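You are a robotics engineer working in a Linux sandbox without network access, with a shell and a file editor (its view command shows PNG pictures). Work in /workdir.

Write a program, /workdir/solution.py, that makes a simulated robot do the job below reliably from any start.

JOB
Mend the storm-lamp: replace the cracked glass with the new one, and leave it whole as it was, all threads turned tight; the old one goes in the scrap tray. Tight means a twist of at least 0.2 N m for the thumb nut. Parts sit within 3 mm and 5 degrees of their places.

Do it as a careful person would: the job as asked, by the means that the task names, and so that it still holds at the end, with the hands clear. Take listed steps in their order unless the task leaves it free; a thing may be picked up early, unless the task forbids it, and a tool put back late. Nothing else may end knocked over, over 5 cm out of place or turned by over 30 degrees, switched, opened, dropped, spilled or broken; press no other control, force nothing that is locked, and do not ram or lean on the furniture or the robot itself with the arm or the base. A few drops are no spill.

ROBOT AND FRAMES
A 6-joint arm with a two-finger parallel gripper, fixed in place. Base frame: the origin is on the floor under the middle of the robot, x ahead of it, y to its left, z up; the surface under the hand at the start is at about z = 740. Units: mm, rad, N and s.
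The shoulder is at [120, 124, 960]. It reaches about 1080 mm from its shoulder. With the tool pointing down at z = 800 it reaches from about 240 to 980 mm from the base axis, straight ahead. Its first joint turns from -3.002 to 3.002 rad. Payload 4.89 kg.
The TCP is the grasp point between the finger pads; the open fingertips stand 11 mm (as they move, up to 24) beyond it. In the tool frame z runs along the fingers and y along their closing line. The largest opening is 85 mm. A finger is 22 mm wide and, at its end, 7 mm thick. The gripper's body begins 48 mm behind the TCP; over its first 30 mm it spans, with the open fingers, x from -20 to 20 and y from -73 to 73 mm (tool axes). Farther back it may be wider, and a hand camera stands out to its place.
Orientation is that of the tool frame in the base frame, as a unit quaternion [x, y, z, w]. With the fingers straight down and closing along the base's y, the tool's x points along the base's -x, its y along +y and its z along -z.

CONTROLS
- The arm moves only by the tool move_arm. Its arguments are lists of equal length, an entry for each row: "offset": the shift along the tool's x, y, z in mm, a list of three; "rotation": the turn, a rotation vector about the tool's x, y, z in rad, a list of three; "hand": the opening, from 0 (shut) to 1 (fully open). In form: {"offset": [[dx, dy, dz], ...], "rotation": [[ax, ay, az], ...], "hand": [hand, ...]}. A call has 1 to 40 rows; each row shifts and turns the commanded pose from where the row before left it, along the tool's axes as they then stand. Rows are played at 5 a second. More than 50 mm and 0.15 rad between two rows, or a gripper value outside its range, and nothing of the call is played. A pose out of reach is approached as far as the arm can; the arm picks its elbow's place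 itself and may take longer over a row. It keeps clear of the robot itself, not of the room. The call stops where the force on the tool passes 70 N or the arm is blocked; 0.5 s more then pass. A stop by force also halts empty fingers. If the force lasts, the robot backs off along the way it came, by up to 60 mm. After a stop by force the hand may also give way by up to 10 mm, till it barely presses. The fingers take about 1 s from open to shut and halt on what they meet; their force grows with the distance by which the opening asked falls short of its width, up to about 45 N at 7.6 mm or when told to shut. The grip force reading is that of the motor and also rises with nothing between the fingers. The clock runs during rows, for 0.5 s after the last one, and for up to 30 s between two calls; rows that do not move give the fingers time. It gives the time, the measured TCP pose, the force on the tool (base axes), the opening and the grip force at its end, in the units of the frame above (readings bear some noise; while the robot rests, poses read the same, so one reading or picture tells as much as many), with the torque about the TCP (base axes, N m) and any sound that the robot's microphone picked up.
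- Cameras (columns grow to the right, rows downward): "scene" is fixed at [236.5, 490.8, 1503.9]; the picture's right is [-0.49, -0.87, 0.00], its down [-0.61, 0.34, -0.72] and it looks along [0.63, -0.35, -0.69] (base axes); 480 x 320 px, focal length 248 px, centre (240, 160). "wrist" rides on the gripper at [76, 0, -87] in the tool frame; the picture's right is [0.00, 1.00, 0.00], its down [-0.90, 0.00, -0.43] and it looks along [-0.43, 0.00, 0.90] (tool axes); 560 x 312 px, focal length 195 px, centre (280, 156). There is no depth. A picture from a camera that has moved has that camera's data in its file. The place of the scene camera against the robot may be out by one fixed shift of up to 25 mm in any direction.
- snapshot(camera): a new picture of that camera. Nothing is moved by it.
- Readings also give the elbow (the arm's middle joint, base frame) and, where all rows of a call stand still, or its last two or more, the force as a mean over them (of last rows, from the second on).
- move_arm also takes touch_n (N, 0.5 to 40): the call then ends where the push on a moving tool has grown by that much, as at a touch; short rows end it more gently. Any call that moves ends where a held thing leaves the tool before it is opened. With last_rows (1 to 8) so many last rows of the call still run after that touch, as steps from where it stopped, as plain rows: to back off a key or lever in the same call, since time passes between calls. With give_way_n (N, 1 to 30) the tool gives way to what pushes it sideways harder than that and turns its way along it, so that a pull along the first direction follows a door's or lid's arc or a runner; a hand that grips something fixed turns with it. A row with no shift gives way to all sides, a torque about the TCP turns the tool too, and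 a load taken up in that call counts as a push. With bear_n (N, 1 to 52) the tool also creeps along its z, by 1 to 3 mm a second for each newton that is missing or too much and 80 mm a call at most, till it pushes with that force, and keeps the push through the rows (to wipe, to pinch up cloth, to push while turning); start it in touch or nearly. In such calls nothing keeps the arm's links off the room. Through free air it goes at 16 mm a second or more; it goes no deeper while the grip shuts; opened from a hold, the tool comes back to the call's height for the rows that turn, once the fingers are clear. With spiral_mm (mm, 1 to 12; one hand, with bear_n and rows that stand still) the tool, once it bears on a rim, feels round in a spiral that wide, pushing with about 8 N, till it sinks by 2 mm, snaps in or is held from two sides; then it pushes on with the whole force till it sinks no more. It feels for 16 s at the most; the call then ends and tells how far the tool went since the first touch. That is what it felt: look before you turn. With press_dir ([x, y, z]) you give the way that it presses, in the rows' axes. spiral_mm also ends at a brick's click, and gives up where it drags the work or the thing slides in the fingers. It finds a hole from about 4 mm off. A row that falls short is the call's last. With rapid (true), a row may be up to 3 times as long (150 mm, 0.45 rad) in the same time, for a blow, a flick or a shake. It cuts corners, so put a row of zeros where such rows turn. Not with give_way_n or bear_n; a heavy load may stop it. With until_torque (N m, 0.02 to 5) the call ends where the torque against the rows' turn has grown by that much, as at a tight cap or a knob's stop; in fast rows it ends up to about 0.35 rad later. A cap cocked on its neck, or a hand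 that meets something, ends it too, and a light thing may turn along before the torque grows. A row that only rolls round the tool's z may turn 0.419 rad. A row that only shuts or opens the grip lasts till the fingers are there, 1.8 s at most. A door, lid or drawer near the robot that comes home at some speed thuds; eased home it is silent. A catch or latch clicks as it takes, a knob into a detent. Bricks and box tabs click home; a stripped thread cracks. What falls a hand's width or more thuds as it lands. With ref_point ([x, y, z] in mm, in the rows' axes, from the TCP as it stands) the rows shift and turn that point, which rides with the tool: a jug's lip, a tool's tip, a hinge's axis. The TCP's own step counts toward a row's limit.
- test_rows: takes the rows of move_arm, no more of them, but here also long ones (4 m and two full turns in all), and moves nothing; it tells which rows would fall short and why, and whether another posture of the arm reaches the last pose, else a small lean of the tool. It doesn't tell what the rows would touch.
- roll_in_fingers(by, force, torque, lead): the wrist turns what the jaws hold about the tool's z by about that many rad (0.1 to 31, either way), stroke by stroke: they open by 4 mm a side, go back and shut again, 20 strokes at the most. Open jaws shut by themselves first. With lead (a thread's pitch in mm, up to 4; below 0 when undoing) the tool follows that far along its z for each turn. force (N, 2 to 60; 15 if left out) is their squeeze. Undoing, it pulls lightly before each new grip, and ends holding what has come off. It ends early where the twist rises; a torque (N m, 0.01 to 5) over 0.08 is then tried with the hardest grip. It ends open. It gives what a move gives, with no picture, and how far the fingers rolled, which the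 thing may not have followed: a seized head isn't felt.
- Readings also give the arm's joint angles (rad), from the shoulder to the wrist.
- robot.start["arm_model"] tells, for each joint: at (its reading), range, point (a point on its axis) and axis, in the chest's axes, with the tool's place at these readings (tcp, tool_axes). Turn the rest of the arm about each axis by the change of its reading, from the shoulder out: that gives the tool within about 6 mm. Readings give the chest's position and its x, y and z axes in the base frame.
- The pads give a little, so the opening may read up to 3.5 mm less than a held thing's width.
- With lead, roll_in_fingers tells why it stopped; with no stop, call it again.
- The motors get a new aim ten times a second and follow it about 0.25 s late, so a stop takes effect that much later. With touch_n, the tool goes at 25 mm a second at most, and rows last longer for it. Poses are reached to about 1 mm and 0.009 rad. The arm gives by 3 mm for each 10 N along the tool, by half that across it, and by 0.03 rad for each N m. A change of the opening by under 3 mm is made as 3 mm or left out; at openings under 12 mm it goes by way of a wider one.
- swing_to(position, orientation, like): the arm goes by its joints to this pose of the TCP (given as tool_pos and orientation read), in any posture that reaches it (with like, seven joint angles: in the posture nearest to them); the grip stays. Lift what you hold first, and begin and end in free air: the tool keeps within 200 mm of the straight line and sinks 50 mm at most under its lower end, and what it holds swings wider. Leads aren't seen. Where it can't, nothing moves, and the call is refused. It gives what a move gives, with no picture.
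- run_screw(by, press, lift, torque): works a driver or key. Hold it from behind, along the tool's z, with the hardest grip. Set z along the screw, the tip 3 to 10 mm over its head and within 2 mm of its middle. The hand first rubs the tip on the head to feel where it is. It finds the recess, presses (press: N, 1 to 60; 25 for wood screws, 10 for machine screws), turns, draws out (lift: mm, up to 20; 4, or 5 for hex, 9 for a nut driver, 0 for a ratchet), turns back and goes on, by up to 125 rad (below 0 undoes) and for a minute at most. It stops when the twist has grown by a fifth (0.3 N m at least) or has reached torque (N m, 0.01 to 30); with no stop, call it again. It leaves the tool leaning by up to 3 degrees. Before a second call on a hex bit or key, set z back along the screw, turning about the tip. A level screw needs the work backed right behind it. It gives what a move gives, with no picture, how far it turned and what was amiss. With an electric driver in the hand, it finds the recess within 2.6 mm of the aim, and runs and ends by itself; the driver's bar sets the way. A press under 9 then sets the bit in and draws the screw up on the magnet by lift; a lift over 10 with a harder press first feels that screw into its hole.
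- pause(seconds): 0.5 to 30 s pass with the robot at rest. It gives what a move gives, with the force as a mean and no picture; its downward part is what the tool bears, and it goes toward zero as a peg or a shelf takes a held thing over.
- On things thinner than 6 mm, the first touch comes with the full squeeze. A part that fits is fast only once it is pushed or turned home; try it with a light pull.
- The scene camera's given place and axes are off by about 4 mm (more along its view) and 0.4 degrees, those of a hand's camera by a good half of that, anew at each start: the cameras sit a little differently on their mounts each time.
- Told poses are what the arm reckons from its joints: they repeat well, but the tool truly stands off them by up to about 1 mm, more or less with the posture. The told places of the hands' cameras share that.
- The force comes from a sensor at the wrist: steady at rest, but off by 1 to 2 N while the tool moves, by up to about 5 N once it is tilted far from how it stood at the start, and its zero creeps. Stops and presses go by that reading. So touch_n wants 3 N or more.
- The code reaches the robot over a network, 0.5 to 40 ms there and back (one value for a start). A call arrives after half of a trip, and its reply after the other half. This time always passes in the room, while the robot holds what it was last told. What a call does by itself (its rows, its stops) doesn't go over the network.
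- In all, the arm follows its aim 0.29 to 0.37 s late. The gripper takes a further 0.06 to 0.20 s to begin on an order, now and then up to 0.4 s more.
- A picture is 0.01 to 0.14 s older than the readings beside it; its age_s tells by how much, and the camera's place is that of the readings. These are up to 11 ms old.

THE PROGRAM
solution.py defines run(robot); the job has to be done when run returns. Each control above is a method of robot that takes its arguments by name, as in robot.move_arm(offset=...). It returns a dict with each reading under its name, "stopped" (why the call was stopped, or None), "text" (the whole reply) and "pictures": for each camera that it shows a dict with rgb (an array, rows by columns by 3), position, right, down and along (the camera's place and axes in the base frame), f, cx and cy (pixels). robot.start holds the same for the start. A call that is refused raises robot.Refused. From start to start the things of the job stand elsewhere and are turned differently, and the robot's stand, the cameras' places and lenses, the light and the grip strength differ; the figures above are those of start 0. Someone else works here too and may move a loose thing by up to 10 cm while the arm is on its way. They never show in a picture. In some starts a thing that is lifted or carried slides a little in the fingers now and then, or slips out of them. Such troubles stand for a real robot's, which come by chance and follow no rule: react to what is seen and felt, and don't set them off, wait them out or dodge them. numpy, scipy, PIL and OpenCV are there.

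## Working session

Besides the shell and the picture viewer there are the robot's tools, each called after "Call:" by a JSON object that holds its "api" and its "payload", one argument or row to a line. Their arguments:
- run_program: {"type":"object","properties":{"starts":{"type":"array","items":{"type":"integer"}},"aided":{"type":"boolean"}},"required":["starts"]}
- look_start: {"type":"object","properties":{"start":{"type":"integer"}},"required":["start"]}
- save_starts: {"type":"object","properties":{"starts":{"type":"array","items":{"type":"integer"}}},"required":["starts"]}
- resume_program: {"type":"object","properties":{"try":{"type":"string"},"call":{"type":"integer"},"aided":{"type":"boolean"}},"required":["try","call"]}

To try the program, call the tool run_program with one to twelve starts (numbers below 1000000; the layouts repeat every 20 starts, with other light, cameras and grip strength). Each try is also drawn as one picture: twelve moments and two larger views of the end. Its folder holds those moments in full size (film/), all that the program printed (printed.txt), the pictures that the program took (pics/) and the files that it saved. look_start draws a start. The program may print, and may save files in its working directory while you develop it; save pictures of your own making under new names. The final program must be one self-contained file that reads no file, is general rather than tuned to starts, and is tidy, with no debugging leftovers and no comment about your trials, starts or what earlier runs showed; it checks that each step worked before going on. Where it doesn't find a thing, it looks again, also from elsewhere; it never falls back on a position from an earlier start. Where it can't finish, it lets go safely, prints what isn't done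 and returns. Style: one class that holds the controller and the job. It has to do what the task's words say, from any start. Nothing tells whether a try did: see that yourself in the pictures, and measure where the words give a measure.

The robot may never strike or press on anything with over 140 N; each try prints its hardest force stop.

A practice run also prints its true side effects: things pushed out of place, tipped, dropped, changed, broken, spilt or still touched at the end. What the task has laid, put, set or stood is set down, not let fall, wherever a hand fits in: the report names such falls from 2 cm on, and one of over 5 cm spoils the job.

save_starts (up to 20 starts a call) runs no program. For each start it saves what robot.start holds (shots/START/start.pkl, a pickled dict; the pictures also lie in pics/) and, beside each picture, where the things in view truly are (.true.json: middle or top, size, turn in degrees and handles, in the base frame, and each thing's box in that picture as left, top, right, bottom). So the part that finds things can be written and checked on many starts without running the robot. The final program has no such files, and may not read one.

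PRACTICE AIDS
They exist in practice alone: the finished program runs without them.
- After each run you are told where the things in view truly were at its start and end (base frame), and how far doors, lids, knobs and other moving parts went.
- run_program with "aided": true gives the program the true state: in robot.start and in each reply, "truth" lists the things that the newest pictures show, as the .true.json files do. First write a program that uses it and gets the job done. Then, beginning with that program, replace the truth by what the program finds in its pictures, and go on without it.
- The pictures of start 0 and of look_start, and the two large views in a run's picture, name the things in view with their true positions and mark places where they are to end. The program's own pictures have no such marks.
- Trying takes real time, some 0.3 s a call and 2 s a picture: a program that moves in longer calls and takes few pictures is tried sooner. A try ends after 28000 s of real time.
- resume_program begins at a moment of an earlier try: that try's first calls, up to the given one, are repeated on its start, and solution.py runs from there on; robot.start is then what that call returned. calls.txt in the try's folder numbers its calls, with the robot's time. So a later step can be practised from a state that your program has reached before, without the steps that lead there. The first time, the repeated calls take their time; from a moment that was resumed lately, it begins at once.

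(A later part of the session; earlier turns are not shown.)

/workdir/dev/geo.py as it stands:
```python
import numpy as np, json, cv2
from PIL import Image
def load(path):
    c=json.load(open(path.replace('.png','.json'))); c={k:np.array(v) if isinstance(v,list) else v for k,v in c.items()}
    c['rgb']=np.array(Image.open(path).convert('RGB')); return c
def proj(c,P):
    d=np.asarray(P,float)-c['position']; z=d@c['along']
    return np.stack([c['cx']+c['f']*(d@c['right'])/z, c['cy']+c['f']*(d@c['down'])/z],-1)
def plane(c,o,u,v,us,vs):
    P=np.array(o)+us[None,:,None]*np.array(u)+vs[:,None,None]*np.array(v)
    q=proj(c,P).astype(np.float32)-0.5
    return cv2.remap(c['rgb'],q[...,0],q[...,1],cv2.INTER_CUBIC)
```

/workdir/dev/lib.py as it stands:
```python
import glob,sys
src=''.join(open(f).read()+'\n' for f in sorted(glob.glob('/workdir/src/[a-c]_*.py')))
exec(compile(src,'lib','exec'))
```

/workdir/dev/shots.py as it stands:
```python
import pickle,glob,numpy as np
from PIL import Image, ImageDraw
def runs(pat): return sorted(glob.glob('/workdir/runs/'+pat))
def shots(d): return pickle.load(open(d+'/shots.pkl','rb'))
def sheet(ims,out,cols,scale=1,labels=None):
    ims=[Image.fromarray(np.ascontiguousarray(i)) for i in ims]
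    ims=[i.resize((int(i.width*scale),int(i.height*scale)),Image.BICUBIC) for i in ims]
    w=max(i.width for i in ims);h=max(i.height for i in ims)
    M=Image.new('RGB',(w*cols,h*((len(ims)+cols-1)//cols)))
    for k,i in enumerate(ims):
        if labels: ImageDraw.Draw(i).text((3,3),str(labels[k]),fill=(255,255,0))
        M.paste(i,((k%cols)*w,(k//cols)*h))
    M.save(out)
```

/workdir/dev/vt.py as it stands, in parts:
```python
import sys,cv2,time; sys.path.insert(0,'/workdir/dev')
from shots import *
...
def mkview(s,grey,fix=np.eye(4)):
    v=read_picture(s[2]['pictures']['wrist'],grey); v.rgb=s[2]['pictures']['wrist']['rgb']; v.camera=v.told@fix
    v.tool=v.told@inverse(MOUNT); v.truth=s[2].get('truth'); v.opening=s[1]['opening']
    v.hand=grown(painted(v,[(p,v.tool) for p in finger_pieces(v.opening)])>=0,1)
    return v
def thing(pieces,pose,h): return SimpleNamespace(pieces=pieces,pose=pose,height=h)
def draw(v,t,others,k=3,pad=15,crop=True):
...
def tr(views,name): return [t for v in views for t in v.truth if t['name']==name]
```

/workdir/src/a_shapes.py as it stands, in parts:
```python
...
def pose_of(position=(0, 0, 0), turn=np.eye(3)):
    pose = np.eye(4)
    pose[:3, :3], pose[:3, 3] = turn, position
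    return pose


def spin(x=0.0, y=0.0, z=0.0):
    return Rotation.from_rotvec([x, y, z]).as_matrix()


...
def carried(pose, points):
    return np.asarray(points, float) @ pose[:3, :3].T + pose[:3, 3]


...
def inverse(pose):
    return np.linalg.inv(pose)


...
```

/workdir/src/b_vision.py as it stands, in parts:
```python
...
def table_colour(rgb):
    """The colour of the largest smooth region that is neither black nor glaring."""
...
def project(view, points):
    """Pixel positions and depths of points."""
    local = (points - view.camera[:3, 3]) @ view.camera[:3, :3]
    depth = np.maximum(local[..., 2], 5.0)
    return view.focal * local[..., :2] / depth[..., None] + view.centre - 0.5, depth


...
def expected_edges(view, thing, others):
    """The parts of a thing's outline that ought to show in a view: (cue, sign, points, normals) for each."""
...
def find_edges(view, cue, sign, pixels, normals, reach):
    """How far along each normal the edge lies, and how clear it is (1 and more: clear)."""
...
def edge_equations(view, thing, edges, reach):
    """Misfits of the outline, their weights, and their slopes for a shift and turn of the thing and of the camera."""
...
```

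View /tmp/m.png

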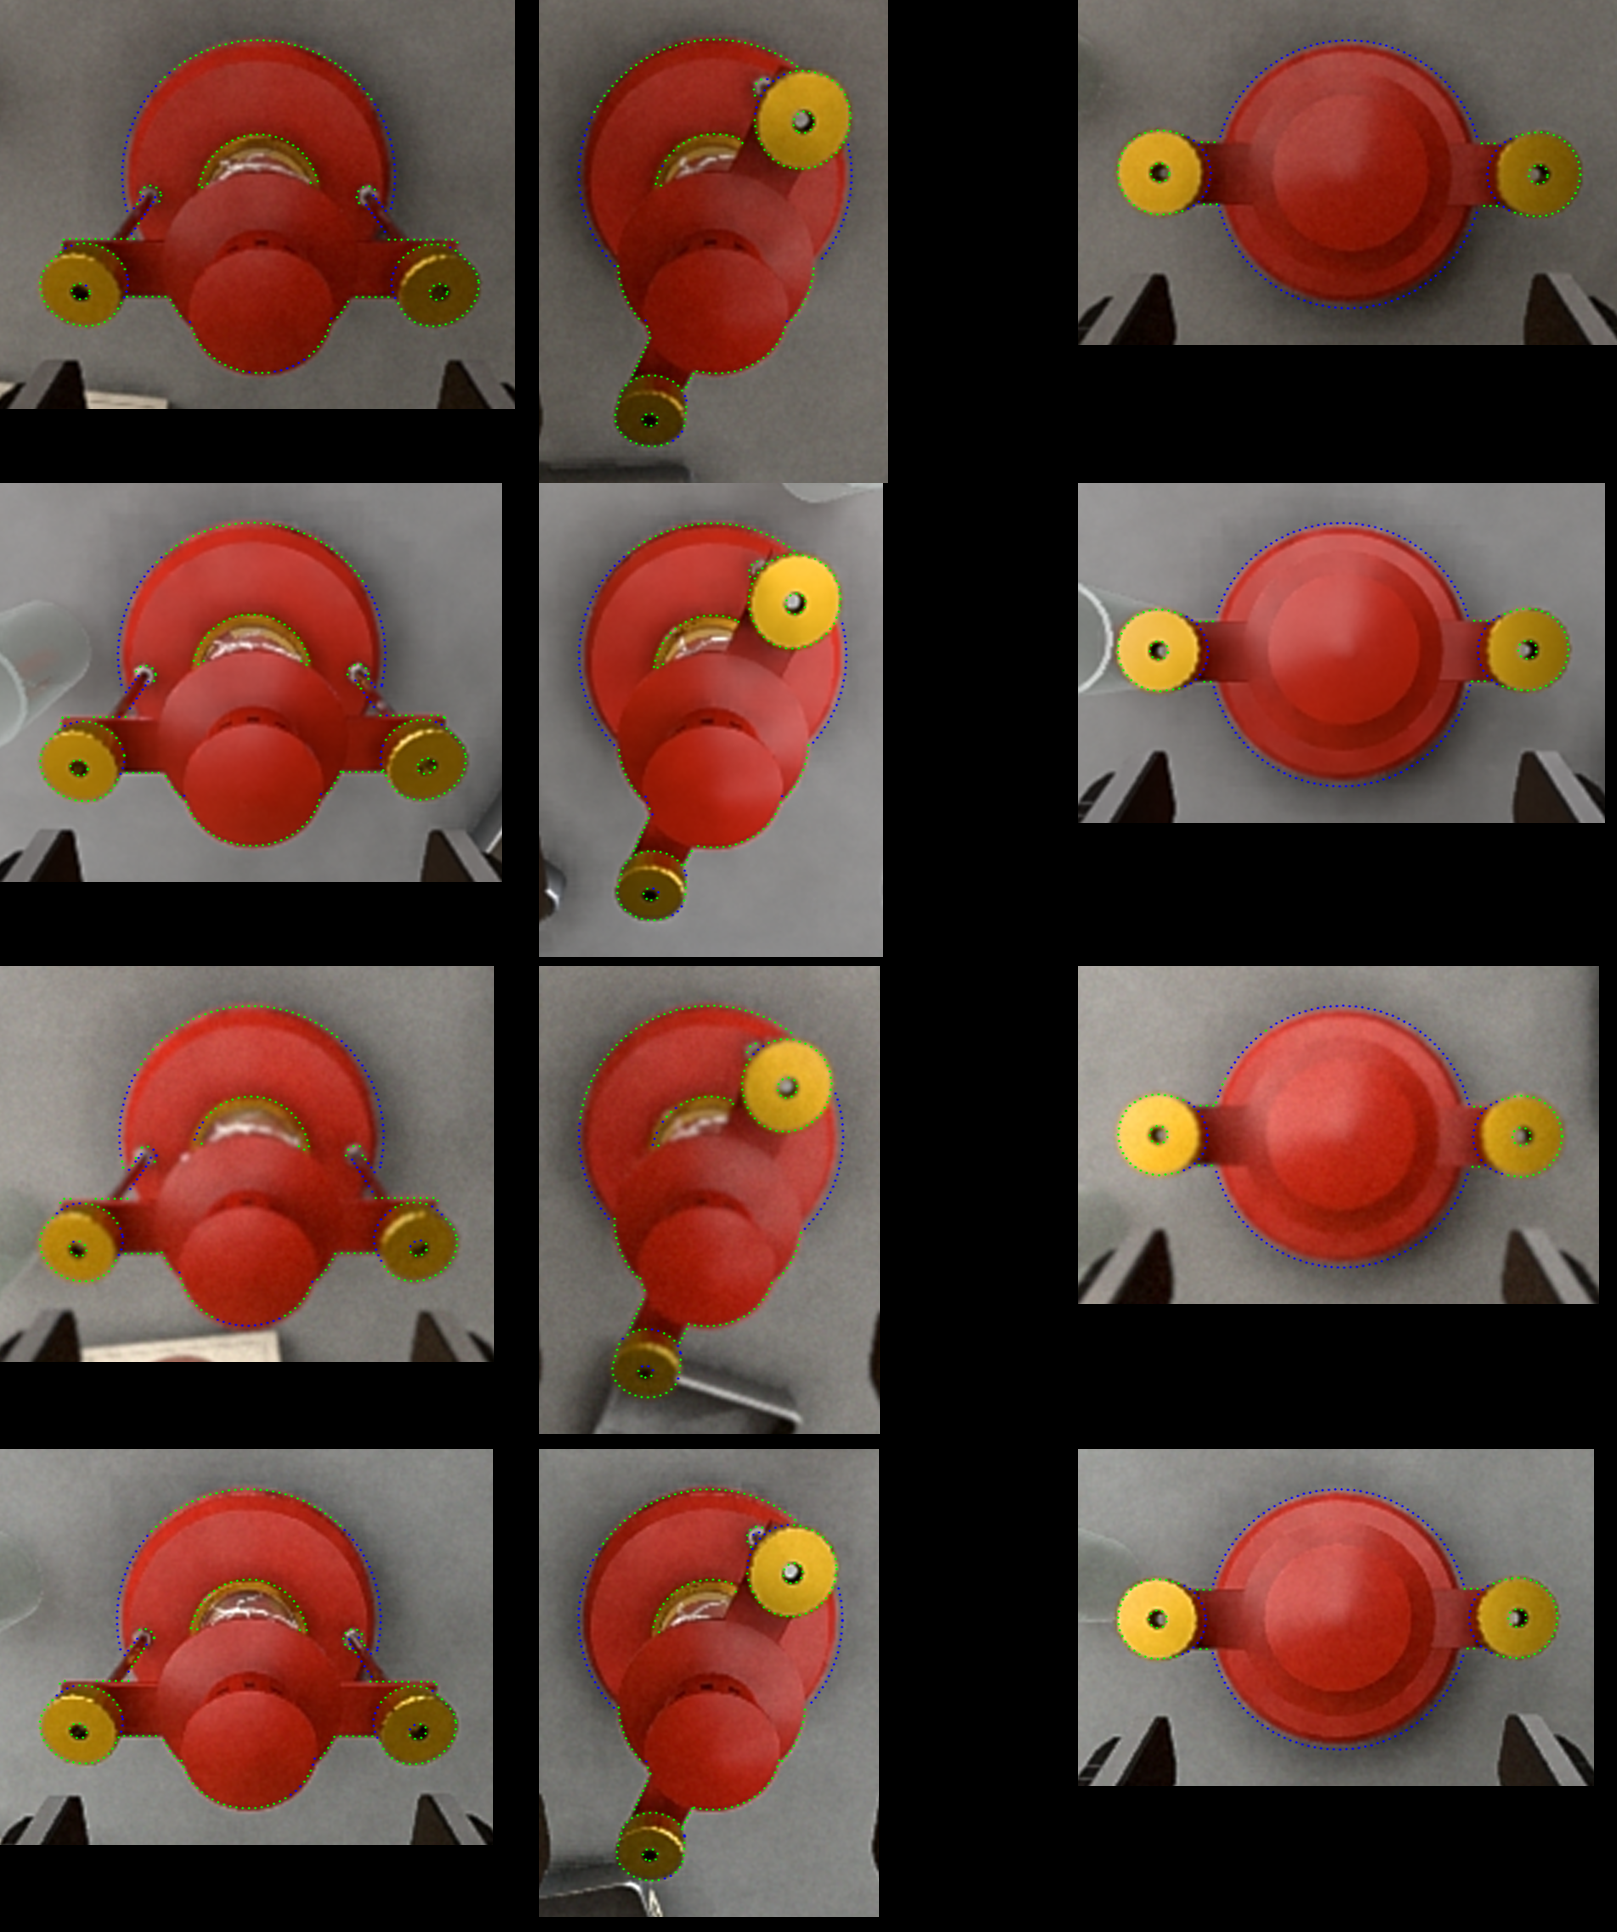

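```bash
cd /workdir; cat > /tmp/c.py <<'E'
import sys; sys.path.insert(0,'dev')
from shots import *
from geo import *
S=pickle.load(open('runs/002_start0/shots.pkl','rb'))
ims=[]
for s in S:
    c=s['pictures'].get('wrist')
    if c is None: continue
    print(c['position'],c['along'])
    if abs(c['along'][2])<0.55:
        d=np.array([650,210,800.])-c['position']; d[2]=0; d/=np.linalg.norm(d); u=np.array([d[1],-d[0],0])
        im=plane(c,[650,210,740],u,[0,0,1],np.arange(-100,100,.25),np.arange(195,-25,-.25)).copy()
        for z in range(0,190,10): im[int((195-z)*4),::6]=(0,255,255)
        for x in range(-90,100,10): im[::6,int((x+100)*4)]=(0,255,255)
        ims.append(im)
sheet(ims[:2],'/tmp/m.png',2,1)
E
python3 /tmp/c.py
```

```text
[ 444.8  209.4 1159.2] [ 4.299e-01 -7.000e-04 -9.029e-01]
[ 578.1  209.1 1086.5] [ 4.297e-01 -6.000e-04 -9.030e-01]
[485.2 210.2 999.8] [ 0.8106 -0.003  -0.5856]
[441.7 210.  931.1] [ 9.735e-01 -9.000e-04 -2.287e-01]
[478.2  92.1 929.8] [ 0.8057  0.5478 -0.2255]
[486.8 321.5 950.6] [ 0.7843 -0.5317 -0.3196]
[ 578.3  209.4 1086.7] [ 4.284e-01  4.000e-04 -9.036e-01]
[ 689.9  210.6 1103.6] [ 0.0042 -0.0061 -1.    ]
[ 559.8  -83.6 1024.7] [ 0.8984 -0.1375 -0.4171]
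[ 607.1 -202.9 1046.8] [ 0.8982 -0.1373 -0.4174]
[ 606.9 -202.8  945.2] [ 0.9032 -0.1363 -0.407 ]
[ 639.8   17.8 1046.6] [ 0.8981 -0.1395 -0.4171]
[640.6  16.3 945.5] [ 0.9032 -0.1309 -0.4088]
```

View /tmp/m.png

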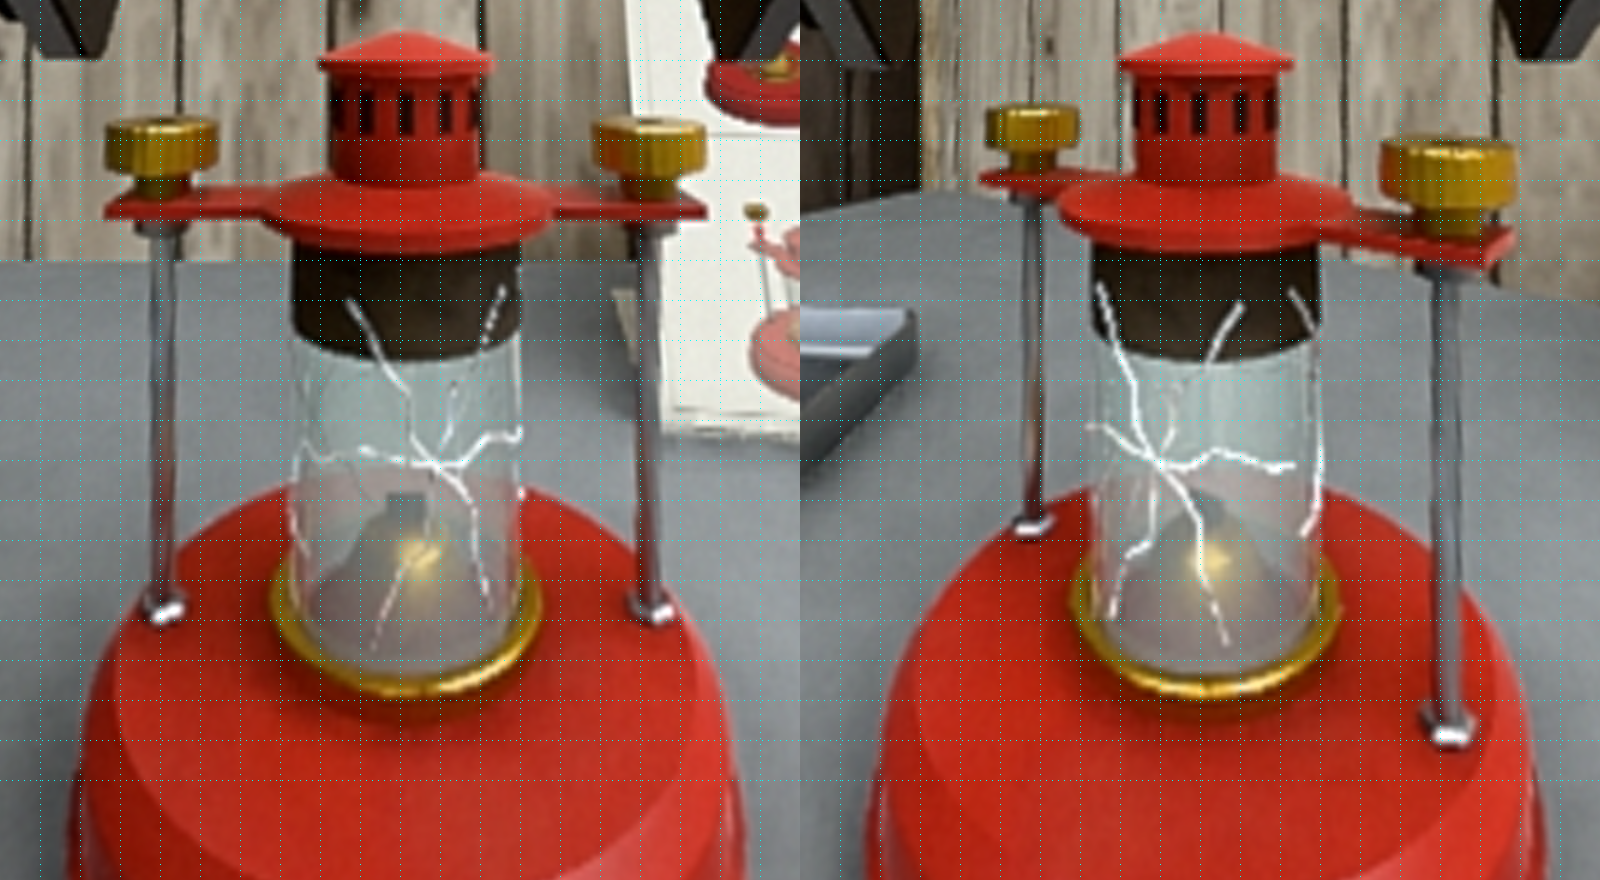

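```bash
cd /workdir; cat > dev/dims.py <<'E'
import sys; sys.path.insert(0,'/workdir/dev')
from vt import *
def flat(stuff,*prof,x=0.,z=0.):
    sides = 48 if prof[0][0]>20 else 24
    a=np.arange(sides)*2*np.pi/sides
    return SimpleNamespace(stuff=stuff,points=np.vstack([np.c_[x+r*np.cos(a),r*np.sin(a),np.full(sides,h+z)] for r,h in prof]))
def box(stuff,X,Y,z0,z1): return SimpleNamespace(stuff=stuff,points=np.array([(x,y,z) for x in(-X,X) for y in (-Y,Y) for z in (z0,z1)]))
P0=dict(fr=78,fz=6,br=75,bz=30,tr=67,rr=33,rz=48,ft=5.5,nr=13.4,nz0=152,nz1=162,bore=3,dr=36,dz0=139,dz1=144,ax=71,ay=11,cr=22,cz0=175,cz1=177.5,chr=19,rod=60)
def model(p):
    m=[flat('red',(p['fr'],0),(p['fr'],p['fz'])),flat('red',(p['br'],6),(p['br'],p['bz']),(p['tr'],40)),flat('brass',(p['rr'],40),(p['rr'],p['rz'])),flat('vague',(30,49.5)),flat('vague',(28.5,48),(28.5,138.5))]
    for s in(-1,1):
        x=s*p['rod']
        m+=[flat('steel',(p['ft'],40),(p['ft'],44),x=x),flat('vague',(3,44),(3,137),x=x),flat('vague',(7,137),(7,141),x=x),flat('vague',(7,144),(7,152),x=x),flat('brass',(p['nr'],p['nz0']),(p['nr'],p['nz1']),x=x),flat('hole',(p['bore'],p['nz1']+.01),x=x)]
    m+=[flat('red',(p['dr'],p['dz0']),(p['dr'],p['dz1']),(19,150)),box('red',p['ax'],p['ay'],141,144),flat('red',(p['chr'],150),(p['chr'],175)),flat('red',(p['cr'],p['cz0']),(p['cr'],p['cz1']),(3,184))]
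    return m
def collect(v,T,others=[]):
    out=[]
    for k,part in enumerate(T.pieces):
        pass
    for cue,sign,pts,n in expected_edges(v,T,others):
        px=project(v,carried(T.pose,pts))[0]; m,c=find_edges(v,cue,sign,px,n,3)
        ok=c>1
        for p,nn,q,mm in zip(pts[ok],n[ok],px[ok],m[ok]): out.append((p,nn,q+mm*nn,mm))
    return out
D=[]
for r in runs('010_*'):
    S=shots(r); grey=table_colour(S[0][2]['pictures']['wrist']['rgb'])
    V=[mkview(s,grey) for s in S]; c=tr(V,'storm-lamp base')[0]['centre']
    T=thing(model(P0),pose_of([c[0],c[1],740],spin(z=np.pi/2)),156); D.append((r,V[1:],T))
p=dict(P0); names=list(p)
from scipy.spatial import cKDTree
for it in range(5):
    A=[];b=[];RR=[]
    for r,V,T in D:
        T.pieces=model(p); q=fit(T,V,[],[20,20,1,0,0,0.3],(6,4,3,2) if it==0 else (3,2),[5,5,5,.02,.02,.02])
        allp=np.vstack([x.points for x in T.pieces]); dP=[]
        for nme in names:
            p2=dict(p); p2[nme]+=0.1; dP.append((np.vstack([x.points for x in model(p2)])-allp)/0.1)
        dP=np.array(dP); tree=cKDTree(allp); rows=[];res=[]
        for v in V:
            E=expected_edges(v,T,[]); m,w,J=edge_equations(v,T,E,3)
            if not len(m): continue
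            pts=np.vstack([e[2] for e in E]); n=np.vstack([e[3] for e in E]); idx=tree.query(pts)[1]
            Js=np.einsum('knj,nj->nk',dP[:,idx]@T.pose[:3,:3].T,J[:,:3])
            u=(project(v,carried(T.pose,pts))[0]-v.centre+.5); rad=(u*n).sum(1)
            lens=np.c_[rad*0.01,rad*(u**2).sum(1)/v.focal**2*0.01]
            w=np.sqrt(w/(1+(m/0.7)**2)**2)
            rows.append(np.c_[J[:,[0,1,5,6,7,8,9,10,11]],Js,lens]*w[:,None]); res.append(m*w)
        rows=np.vstack(rows);res=np.concatenate(res); loc=rows[:,:9]
        if it==4:
            sol=np.linalg.lstsq(np.c_[loc,rows[:,-2:]],res,rcond=None)[0]
            fix=inverse(V[0].told)@V[0].camera
            print(r[-7:],'q %.2f'%q,'lens %',sol[-2:],'fix',fix[:3,3],Rotation.from_matrix(fix[:3,:3]).as_rotvec()*1000,T.pose[:3,3])
        Q=np.linalg.qr(loc)[0]; A.append(rows[:,9:-2]-Q@(Q.T@rows[:,9:-2])); b.append(res-Q@(Q.T@res))
    A=np.vstack(A);b=np.concatenate(b); H=A.T@A+np.eye(len(names))*30
    st=np.linalg.solve(H,A.T@b)
    for nme,s in zip(names,st): p[nme]+=s
    print(it,np.std(b).round(3),{k:round(float(x),2) for k,x in p.items()})
r,V,T=D[1]; sheet([draw(v,T,[]) for v in V[:9]],'/tmp/m.png',3,0.85)
E
time python3 dev/dims.py
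```

```text
0 0.243 {'fr': 77.6, 'fz': 6.05, 'br': 75.12, 'bz': 29.51, 'tr': 67.24, 'rr': 32.91, 'rz': 48.07, 'ft': 5.34, 'nr': 13.22, 'nz0': 151.43, 'nz1': 161.83, 'bore': 2.92, 'dr': 35.84, 'dz0': 139.25, 'dz1': 144.0, 'ax': 70.93, 'ay': 11.13, 'cr': 21.98, 'cz0': 175.1, 'cz1': 177.76, 'chr': 18.99, 'rod': 59.93}
1 0.238 {'fr': 77.33, 'fz': 6.08, 'br': 75.26, 'bz': 28.95, 'tr': 67.47, 'rr': 32.84, 'rz': 48.14, 'ft': 5.26, 'nr': 13.12, 'nz0': 151.08, 'nz1': 161.73, 'bore': 2.89, 'dr': 35.79, 'dz0': 139.59, 'dz1': 143.96, 'ax': 70.84, 'ay': 11.22, 'cr': 21.96, 'cz0': 175.21, 'cz1': 177.81, 'chr': 18.96, 'rod': 59.88}
2 0.237 {'fr': 77.05, 'fz': 6.09, 'br': 75.41, 'bz': 28.37, 'tr': 67.64, 'rr': 32.79, 'rz': 48.2, 'ft': 5.21, 'nr': 13.06, 'nz0': 150.87, 'nz1': 161.69, 'bore': 2.87, 'dr': 35.77, 'dz0': 139.92, 'dz1': 143.93, 'ax': 70.78, 'ay': 11.28, 'cr': 21.94, 'cz0': 175.32, 'cz1': 177.82, 'chr': 18.94, 'rod': 59.86}
3 0.238 {'fr': 76.63, 'fz': 6.09, 'br': 75.58, 'bz': 27.78, 'tr': 67.78, 'rr': 32.75, 'rz': 48.25, 'ft': 5.18, 'nr': 13.03, 'nz0': 150.77, 'nz1': 161.7, 'bore': 2.86, 'dr': 35.78, 'dz0': 140.2, 'dz1': 143.91, 'ax': 70.74, 'ay': 11.33, 'cr': 21.93, 'cz0': 175.44, 'cz1': 177.85, 'chr': 18.91, 'rod': 59.85}
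_start1 q 0.83 lens % [-0.13 -0.05] fix [-0.9   0.95  1.99] [-1.42  2.6  -1.4 ] [600.27 360.22 740.25]
start11 q 0.88 lens % [0.09 0.02] fix [-0.77  0.84 -0.53] [-0.37 -2.5  -2.38] [598.86 310.27 738.12]
start13 q 0.86 lens % [-0.09 -0.01] fix [ 0.85  0.49 -4.83] [ 1.72  2.04 -4.26] [699.98 260.83 739.71]
start14 q 0.86 lens % [0.05 0.01] fix [-0.51 -0.23 -7.1 ] [1.53 1.92 5.16] [649.43 309.53 740.55]
start15 q 0.85 lens % [-0.11  0.05] fix [-1.12  1.59  0.02] [ 0.01  2.64 -0.73] [649.82 360.53 740.34]
start17 q 0.87 lens % [-0.01  0.  ] fix [-0.99  1.58 -1.6 ] [-1.06  0.34 -4.12] [599.82 409.48 739.33]
start19 q 0.85 lens % [0.07 0.  ] fix [-0.67  1.7   6.97] [ 3.07 -0.78  1.84] [600.02  10.97 740.06]
_start3 q 0.86 lens % [-0.03  0.02] fix [-0.17  1.87 -4.69] [-2.96  4.92  3.5 ] [599.95 259.89 740.51]
_start4 q 0.86 lens % [ 0.03 -0.08] fix [-0.17 -2.87 -0.07] [0.47 1.68 1.82] [649.78 260.36 739.75]
_start5 q 0.86 lens % [0.08 0.04] fix [ 1.41 -1.34  1.67] [-0.66  0.02 -2.22] [650.07 360.11 740.39]
_start7 q 0.85 lens % [-0.02  0.04] fix [-1.48 -0.66 -1.17] [-3.22 -0.35  0.49] [649.56 260.02 739.56]
_start9 q 0.85 lens % [0.04 0.03] fix [ 1.37 -0.82 -1.87] [4.67 0.27 0.57] [649.87 259.53 740.11]
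4 0.238 {'fr': 76.26, 'fz': 6.09, 'br': 75.76, 'bz': 27.19, 'tr': 67.91, 'rr': 32.73, 'rz': 48.3, 'ft': 5.16, 'nr': 13.01, 'nz0': 150.73, 'nz1': 161.74, 'bore': 2.86, 'dr': 35.8, 'dz0': 140.45, 'dz1': 143.92, 'ax': 70.71, 'ay': 11.35, 'cr': 21.93, 'cz0': 175.56, 'cz1': 177.89, 'chr': 18.88, 'rod': 59.85}
real	0m24.162s
user	0m29.650s
sys	0m0.759s
```

```bash
cd /workdir; cut -c1-230 runs/009_start0/printed.txt | head -50; echo; cut -c1-250 runs/006_start0/printed.txt | sed -n '20,75p'
```

```text
glass (2, 0) [651.8 210.4 876.3] [([652.0, 210.0, 846.0], -77.0, 0)] -> [652.  210.3 868.2] [0.3, -0.3, 0.7] [([652.0, 210.0, 838.0], -77.0, 0)]
   extra the tool went since the first touch [-0.6, 0.2, -7.6]
   spiral 6.4 [651.4 210.7 860.6] [-0.7, 0.0, 0.1] ([651.0, 210.0, 830.0], -77.0, 1) [([650.0, 210.0, 818.0], -90.0, 0)] stopped in row 3: it sank and bears again, or is held from two sides; the commanded pose is now the measured 
glass (-1, -2.5) [648.5 208.  876.2] [([649.0, 207.0, 846.0], -77.0, 1)] -> [648.6 208.2 868.3] [0.3, -0.8, 0.6] [([649.0, 207.0, 838.0], -77.0, 1)]
   extra the tool went since the first touch [0.1, -3.4, -0.1]
   spiral 17.3 [648.7 204.8 868.2] [1.5, -0.1, 5.2] ([649.0, 204.0, 838.0], -77.0, 0) [([650.0, 210.0, 818.0], -90.0, 0)] None
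glass (1, 1.5) [651.3 211.3 876. ] [([651.0, 211.0, 846.0], -77.0, 1)] -> [651.  211.8 860.3] [0.5, -0.1, 0.7] [([651.0, 211.0, 830.0], -77.0, 1)]
   extra the tool went since the first touch [-2.1, -0.5, -0.3]
   spiral 17.3 [648.7 211.2 859.9] [-0.1, 0.6, 4.1] ([649.0, 211.0, 830.0], -72.0, 0) [([650.0, 210.0, 818.0], -90.0, 0)] None
hood (0, 0) [650.4 210.1 936.1] [([650.0, 210.0, 922.0], -86.0, 1)] -> [650.1 210.3 929.4] [0.3, -0.3, 0.8] [([650.0, 210.0, 915.0], -85.0, 0)]
   extra the tool went since the first touch [-0.3, 0.2, -16.1]
   spiral 12.5 [650.  210.3 913.2] [0.3, -0.1, 1.0] ([650.0, 210.0, 899.0], -89.0, 0) [([650.0, 210.0, 818.0], -89.0, 0)] stopped in row 3: it sank and bears again, or is held from two sides; the commanded pose is now the measured
hood (0.9, 0) [650.7 210.3 935.9] [([651.0, 210.0, 921.0], -85.0, 0)] -> [651.3 210.  929.1] [0.5, -0.3, 1.2] [([651.0, 210.0, 915.0], -84.0, 0)]
   extra the tool went since the first touch [2.0, 7.0, -8.0]
   spiral 12.7 [653.3 216.8 921.4] [0.8, 0.2, 0.6] ([654.0, 215.0, 907.0], -85.0, 7) [([650.0, 211.0, 818.0], -89.0, 0)] stopped in row 3: it sank and bears again, or is held from two sides; the commanded pose is now the measured 
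hood (0, -0.9) [649.9 208.9 936.1] [([650.0, 207.0, 922.0], -84.0, 6)] -> [649.9 208.7 929.2] [0.7, -0.3, 0.8] [([650.0, 209.0, 915.0], -84.0, 0)]
   extra the tool went since the first touch [0.7, 0.3, -16.1]
   spiral 11.6 [650.6 208.9 913.1] [-0.2, 0.5, 1.1] ([651.0, 209.0, 899.0], -87.0, 0) [([651.0, 210.0, 818.0], -88.0, 0)] stopped in row 3: it sank and bears again, or is held from two sides; the commanded pose is now the measured
hood (2, 0) [652.  209.7 936.1] [([652.0, 210.0, 922.0], -83.0, 3)] -> [651.9 210.1 929.1] [0.2, -0.1, 0.6] [([652.0, 210.0, 915.0], -83.0, 0)]
   extra the tool went since the first touch [2.8, 4.5, -7.8]
   spiral 10.0 [654.7 214.4 921.2] [-0.3, 1.0, 1.1] ([655.0, 212.0, 907.0], -84.0, 7) [([651.0, 210.0, 818.0], -88.0, 0)] stopped in row 3: it sank and bears again, or is held from two sides; the commanded pose is now the measured
hood (-1, -2) [649.4 208.6 935. ] [([650.0, 207.0, 921.0], -83.0, 5)] -> [650.  208.3 928.9] [0.9, -0.5, 0.9] [([650.0, 208.0, 915.0], -83.0, 0)]
   extra the tool went since the first touch [4.2, 7.5, -8.1]
   spiral 16.7 [653.8 216.  920.9] [-0.1, -1.7, 1.4] ([654.0, 214.0, 907.0], -85.0, 7) [([651.0, 210.0, 818.0], -88.0, 0)] stopped in row 3: it sank and bears again, or is held from two sides; the commanded pose is now the measure
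      T [(' hood', [654.0, 214.0, 907.0], -85.0, 8), (' base', [651.0, 210.0, 818.0], -88.0, 0)]
nut 442.6 [480.8, 129.8, 768.3] j -0.005 F [-0.41, -0.34, 0.64] T [0.07, -0.07, 0.02] o 26.9 45.0  
nut (0, 0) [650.5 150.4 928.9] ([651.0, 151.0, 910.0], -131.0, 1) -> [650.6 150.4 929.1] [0.0, -0.1, 1.7] ([651.0, 151.0, 910.0], -131.0, 1)
   extra the tool went since the first touch [0.6, 1.9, -0.8]
   spiral 17.3 [651.3 151.8 928.4] [-1.7, -1.9, 6.7] ([651.0, 152.0, 909.0], -132.0, 1) [([651.0, 210.0, 818.0], -88.0, 0)] None
nut (0.6, 0) [650.6 150.1 928.3] ([650.0, 150.0, 909.0], -132.0, 1) -> [650.8 149.8 928.2] [-0.4, 0.1, 1.9] ([651.0, 150.0, 909.0], -132.0, 2)
   extra the tool went since the first touch [2.6, -0.4, -10.7]
   spiral 8.0 [653.2 149.3 917.8] [0.6, 0.4, 0.8] ([653.0, 150.0, 899.0], -133.0, 0) [([651.0, 210.0, 818.0], -88.0, 0)] stopped in row 3: it sank and bears again, or is held from two sides; the commanded pose is now the measured 
nut (0, -0.6) [650.  149.7 927.6] ([650.0, 150.0, 909.0], -133.0, 1) -> [650.2 149.7 924. ] [0.0, -0.1, 0.8] ([650.0, 150.0, 905.0], -133.0, 1)
   extra the tool went since the first touch [1.3, -4.5, -6.2]
   spiral 7.7 [651.8 145.2 917.7] [0.3, 0.2, 0.3] ([652.0, 146.0, 899.0], -133.0, 0) [([651.0, 206.0, 818.0], -89.0, 0)] stopped in row 3: it sank and bears again, or is held from two sides; the commanded pose is now the measured 
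nut (1.7, 0) [652.1 149.4 927.4] ([652.0, 150.0, 909.0], -133.0, 0) -> [652.  149.4 923.9] [-0.2, -0.2, 0.6] ([652.0, 150.0, 905.0], -133.0, 0)
   extra the tool went since the first touch [0.5, 1.2, -6.9]
   spiral 4.2 [652.7 150.9 917.1] [0.4, 0.5, 1.0] ([653.0, 151.0, 898.0], -133.0, 0) [([650.0, 202.0, 818.0], -89.0, 0)] stopped in row 3: it sank and bears again, or is held from two sides; the commanded pose is now the measured 
nut (-1, -2) [648.8 148.4 928.1] ([649.0, 149.0, 909.0], -133.0, 1) -> [649.3 148.3 924. ] [0.2, 0.1, 0.5] ([650.0, 148.0, 905.0], -134.0, 1)
   extra the tool went since the first touch [-0.9, 3.2, -7.0]
   spiral 5.1 [648.3 151.3 916.8] [0.3, 0.0, 1.1] ([649.0, 152.0, 898.0], -134.0, 1) [([650.0, 202.0, 818.0], -89.0, 0)] stopped in row 3: it sank and bears again, or is held from two sides; the commanded pose is now the measured 
0 [648.3 151.4 915.5] [0.0, 0.02, 0.0] ([336.0, 527.0, 754.0], 110.0, 90) None
1 [648.6 151.5 913.3] [0.03, 0.05, 0.0] ([336.0, 527.0, 754.0], 110.0, 90) None
2 [648.6 151.6 912.6] [0.03, 0.07, -0.02] ([336.0, 527.0, 754.0], 110.0, 90) None
3 [648.4 151.2 910.8] [0.03, 0.11, 0.0] ([336.0, 527.0, 754.0], 110.0, 90) None
4 [648.8 151.5 909.9] [0.04, 0.04, 0.0] ([336.0, 527.0, 754.0], 110.0, 90) None
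5 [648.9 151.  907.9] [0.04, 0.06, 0.01] ([336.0, 527.0, 754.0], 110.0, 90) None
6 [648.3 151.4 907. ] [0.02, 0.07, 0.0] ([336.0, 527.0, 754.0], 110.0, 90) None
7 [648.4 151.5 905.4] [0.0, 0.07, 0.0] ([336.0, 527.0, 754.0], 110.0, 90) None
8 [648.8 151.6 904. ] [0.06, 0.01, 0.01] ([336.0, 527.0, 754.0], 110.0, 90) None

turn 351.5 [649.9, 149.5, 913.3] j 2.855 F [-2.0, -2.9, 2.2] T [-0.01, 0.07, 0.04] o 26.9 45.2  
turn 361.8 [650.2, 149.8, 912.0] j 2.854 F [-2.2, -3.2, 3.3] T [-0.13, 0.13, 0.03] o 26.9 45.3  
turn 371.9 [650.1, 149.8, 910.5] j 2.854 F [-2.6, -3.6, 0.6] T [0.07, 0.01, 0.02] o 26.9 44.7  
turn 381.3 [649.8, 150.0, 909.5] j 0.843 F [-0.6, 0.3, 0.3] T [-0.01, -0.08, -0.1] o 25.9 44.4 stopped in row 11: the torque grew by the amount asked; the commanded pose is now the meas 
      T [('b nut', [480.0, 290.0, 749.0], -136.0, 0), ('b nut', [650.0, 150.0, 893.0], 28.0, 0)]
tight 382.6 [649.8, 150.0, 909.5] j 0.867 F [-0.08, -0.11, 0.59] T [-0.07, 0.06, 0.1] o 25.9 45.3  
tight 383.9 [649.8, 150.1, 909.5] j 0.909 F [0.2, -0.04, 0.53] T [0.01, 0.1, 0.1] o 25.9 44.8  
tight 385.2 [649.9, 150.1, 909.5] j 0.948 F [0.33, -0.22, 0.74] T [-0.05, -0.01, 0.11] o 25.9 44.4  
tight 386.4 [649.9, 150.1, 909.5] j 0.99 F [0.19, -0.46, 0.84] T [0.01, -0.02, 0.13] o 25.9 44.3  
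tight 387.7 [649.9, 150.1, 909.5] j 1.03 F [0.23, -0.51, 0.39] T [-0.01, 0.18, 0.2] o 25.9 44.7  
tight 389.0 [649.9, 150.1, 909.5] j 1.065 F [0.21, -0.65, 0.24] T [0.05, 0.11, 0.2] o 25.9 45.2  
tight 390.3 [649.9, 150.1, 909.5] j 1.105 F [0.07, 0.02, 0.6] T [-0.04, 0.11, 0.25] o 25.9 44.8  
tight 391.6 [649.9, 150.2, 909.5] j 1.143 F [-0.05, -0.15, 0.54] T [0.02, 0.19, 0.22] o 25.9 44.2  
tight 392.9 [649.9, 150.2, 909.5] j 1.182 F [-0.4, -0.32, 0.23] T [0.01, -0.2, 0.27] o 25.9 45.1  
tight 394.1 [649.9, 150.2, 909.4] j 1.22 F [-0.08, -0.59, 0.62] T [0.04, -0.09, 0.32] o 25.9 45.0  
tight 395.4 [649.8, 150.2, 909.4] j 1.26 F [0.05, -0.29, 0.72] T [-0.01, -0.17, 0.31] o 26.4 45.2  
tight 396.7 [649.7, 150.2, 909.4] j 1.3 F [-0.07, -0.21, 0.66] T [-0.01, -0.16, 0.42] o 26.4 44.7  
hold 398.0 [649.6, 150.2, 909.4] j 1.306 F [-0.53, -0.39, 1.13] T [0.03, -0.06, 0.17] o 26.4 45.0  
open 399.3 [650.6, 149.7, 909.4] j 1.312 F [-0.21, 0.03, 0.22] T [-0.03, 0.03, 0.0] o 40.1 0.0  
      T [(' hood', [650.0, 210.0, 899.0], -90.0, 0), ('b nut', [480.0, 290.0, 749.0], -136.0, 0), ('b nut', [650.0, 150.0, 893.0], 5.0, 0), (' base', [650.0, 210.0, 818.0], -90.0, 0)]
nut 410.0 [480.0, 290.3, 768.1] j 0.339 F [0.28, -0.19, 0.74] T [0.02, 0.04, 0.01] o 0.0 26.8  
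      T [('b nut', [489.0, 372.0, 749.0], -134.0, 0), ('b nut', [650.0, 150.0, 893.0], 5.0, 0)]
set 421.3 [650.1, 270.2, 919.6] j -2.848 F [0.2, -0.1, 0.8] T [0.01, 0.01, 0.01] o 0.0 27.0 stopped in row 11: the force on the tool changed by as much as was asked; the commanded po 
      T [('b nut', [489.0, 372.0, 749.0], -134.0, 0), ('b nut', [650.0, 150.0, 893.0], 5.0, 0)]
turn 424.9 [650.5, 270.0, 919.6] j 2.857 F [0.5, -0.5, 5.4] T [0.01, 0.04, 0.01] o 0.0 34.5  
      T [('b nut', [489.0, 372.0, 749.0], -134.0, 0), ('b nut', [650.0, 150.0, 893.0], 5.0, 0)]
turn 433.4 [650.5, 270.1, 919.6] j -1.913 F [-0.1, -0.2, 1.2] T [0.04, -0.06, 0.0] o 0.0 36.2 stopped in row 3: the held thing left the tool; the commanded pose is now the measured one 
      T [('b nut', [489.0, 372.0, 749.0], -134.0, 0), ('b nut', [650.0, 150.0, 893.0], 5.0, 0)]
tight 434.7 [650.4, 270.2, 919.6] j -1.876 F [-0.04, 0.01, 0.02] T [-0.02, 0.01, 0.01] o 0.0 36.0  
tight 436.0 [650.4, 270.2, 919.6] j -1.838 F [-0.01, -0.31, 0.45] T [0.05, 0.01, 0.0] o 0.0 35.6  
tight 437.3 [650.3, 270.2, 919.6] j -1.794 F [-0.04, -0.24, 0.04] T [0.03, 0.01, -0.01] o 0.0 35.8  
tight 438.6 [650.3, 270.2, 919.6] j -1.758 F [-0.05, -0.23, 0.2] T [0.07, 0.01, 0.01] o 0.0 35.6  
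tight 439.9 [650.3, 270.2, 919.6] j -1.719 F [0.33, -0.56, 0.09] T [0.09, 0.05, 0.0] o 0.0 35.8  
tight 441.1 [650.3, 270.2, 919.6] j -1.674 F [0.07, -0.03, 0.27] T [0.02, 0.01, -0.01] o 0.0 35.9  
tight 442.4 [650.3, 270.2, 919.6] j -1.639 F [-0.17, -0.55, -0.02] T [0.08, -0.01, 0.0] o 0.0 36.2  
tight 443.7 [650.3, 270.2, 919.6] j -1.599 F [-0.18, -0.1, 0.09] T [0.0, -0.02, 0.0] o 0.0 36.1  
tight 445.0 [650.3, 270.2, 919.7] j -1.555 F [0.06, -0.04, 0.24] T [-0.01, 0.02, -0.01] o 0.0 36.1  
tight 446.3 [650.2, 270.2, 919.7] j -1.518 F [-0.12, -0.28, 0.15] T [0.04, -0.02, -0.01] o 0.0 36.2  
tight 447.6 [650.2, 270.2, 919.7] j -1.48 F [-0.31, -0.22, -0.07] T [0.02, -0.02, 0.0] o 0.0 36.1  
tight 448.8 [650.2, 270.2, 919.7] j -1.433 F [0.11, -0.55, -0.12] T [0.12, 0.09, -0.01] o 0.0 36.4  
hold 450.1 [650.2, 270.2, 919.7] j -1.435 F [0.17, -0.68, -0.05] T [0.1, 0.05, -0.01] o 0.0 36.0  
open 451.8 [650.2, 270.2, 919.7] j -1.435 F [0.02, -0.63, -0.05] T [0.09, 0.04, 0.0] o 40.1 0.0  
      T [(' hood', [650.0, 210.0, 899.0], -90.0, 0), ('b nut', [489.0, 372.0, 749.0], -134.0, 0), ('b nut', [650.0, 150.0, 893.0], 5.0, 0), (' base', [650.0, 210.0, 818.0], -90.0, 0)]
```

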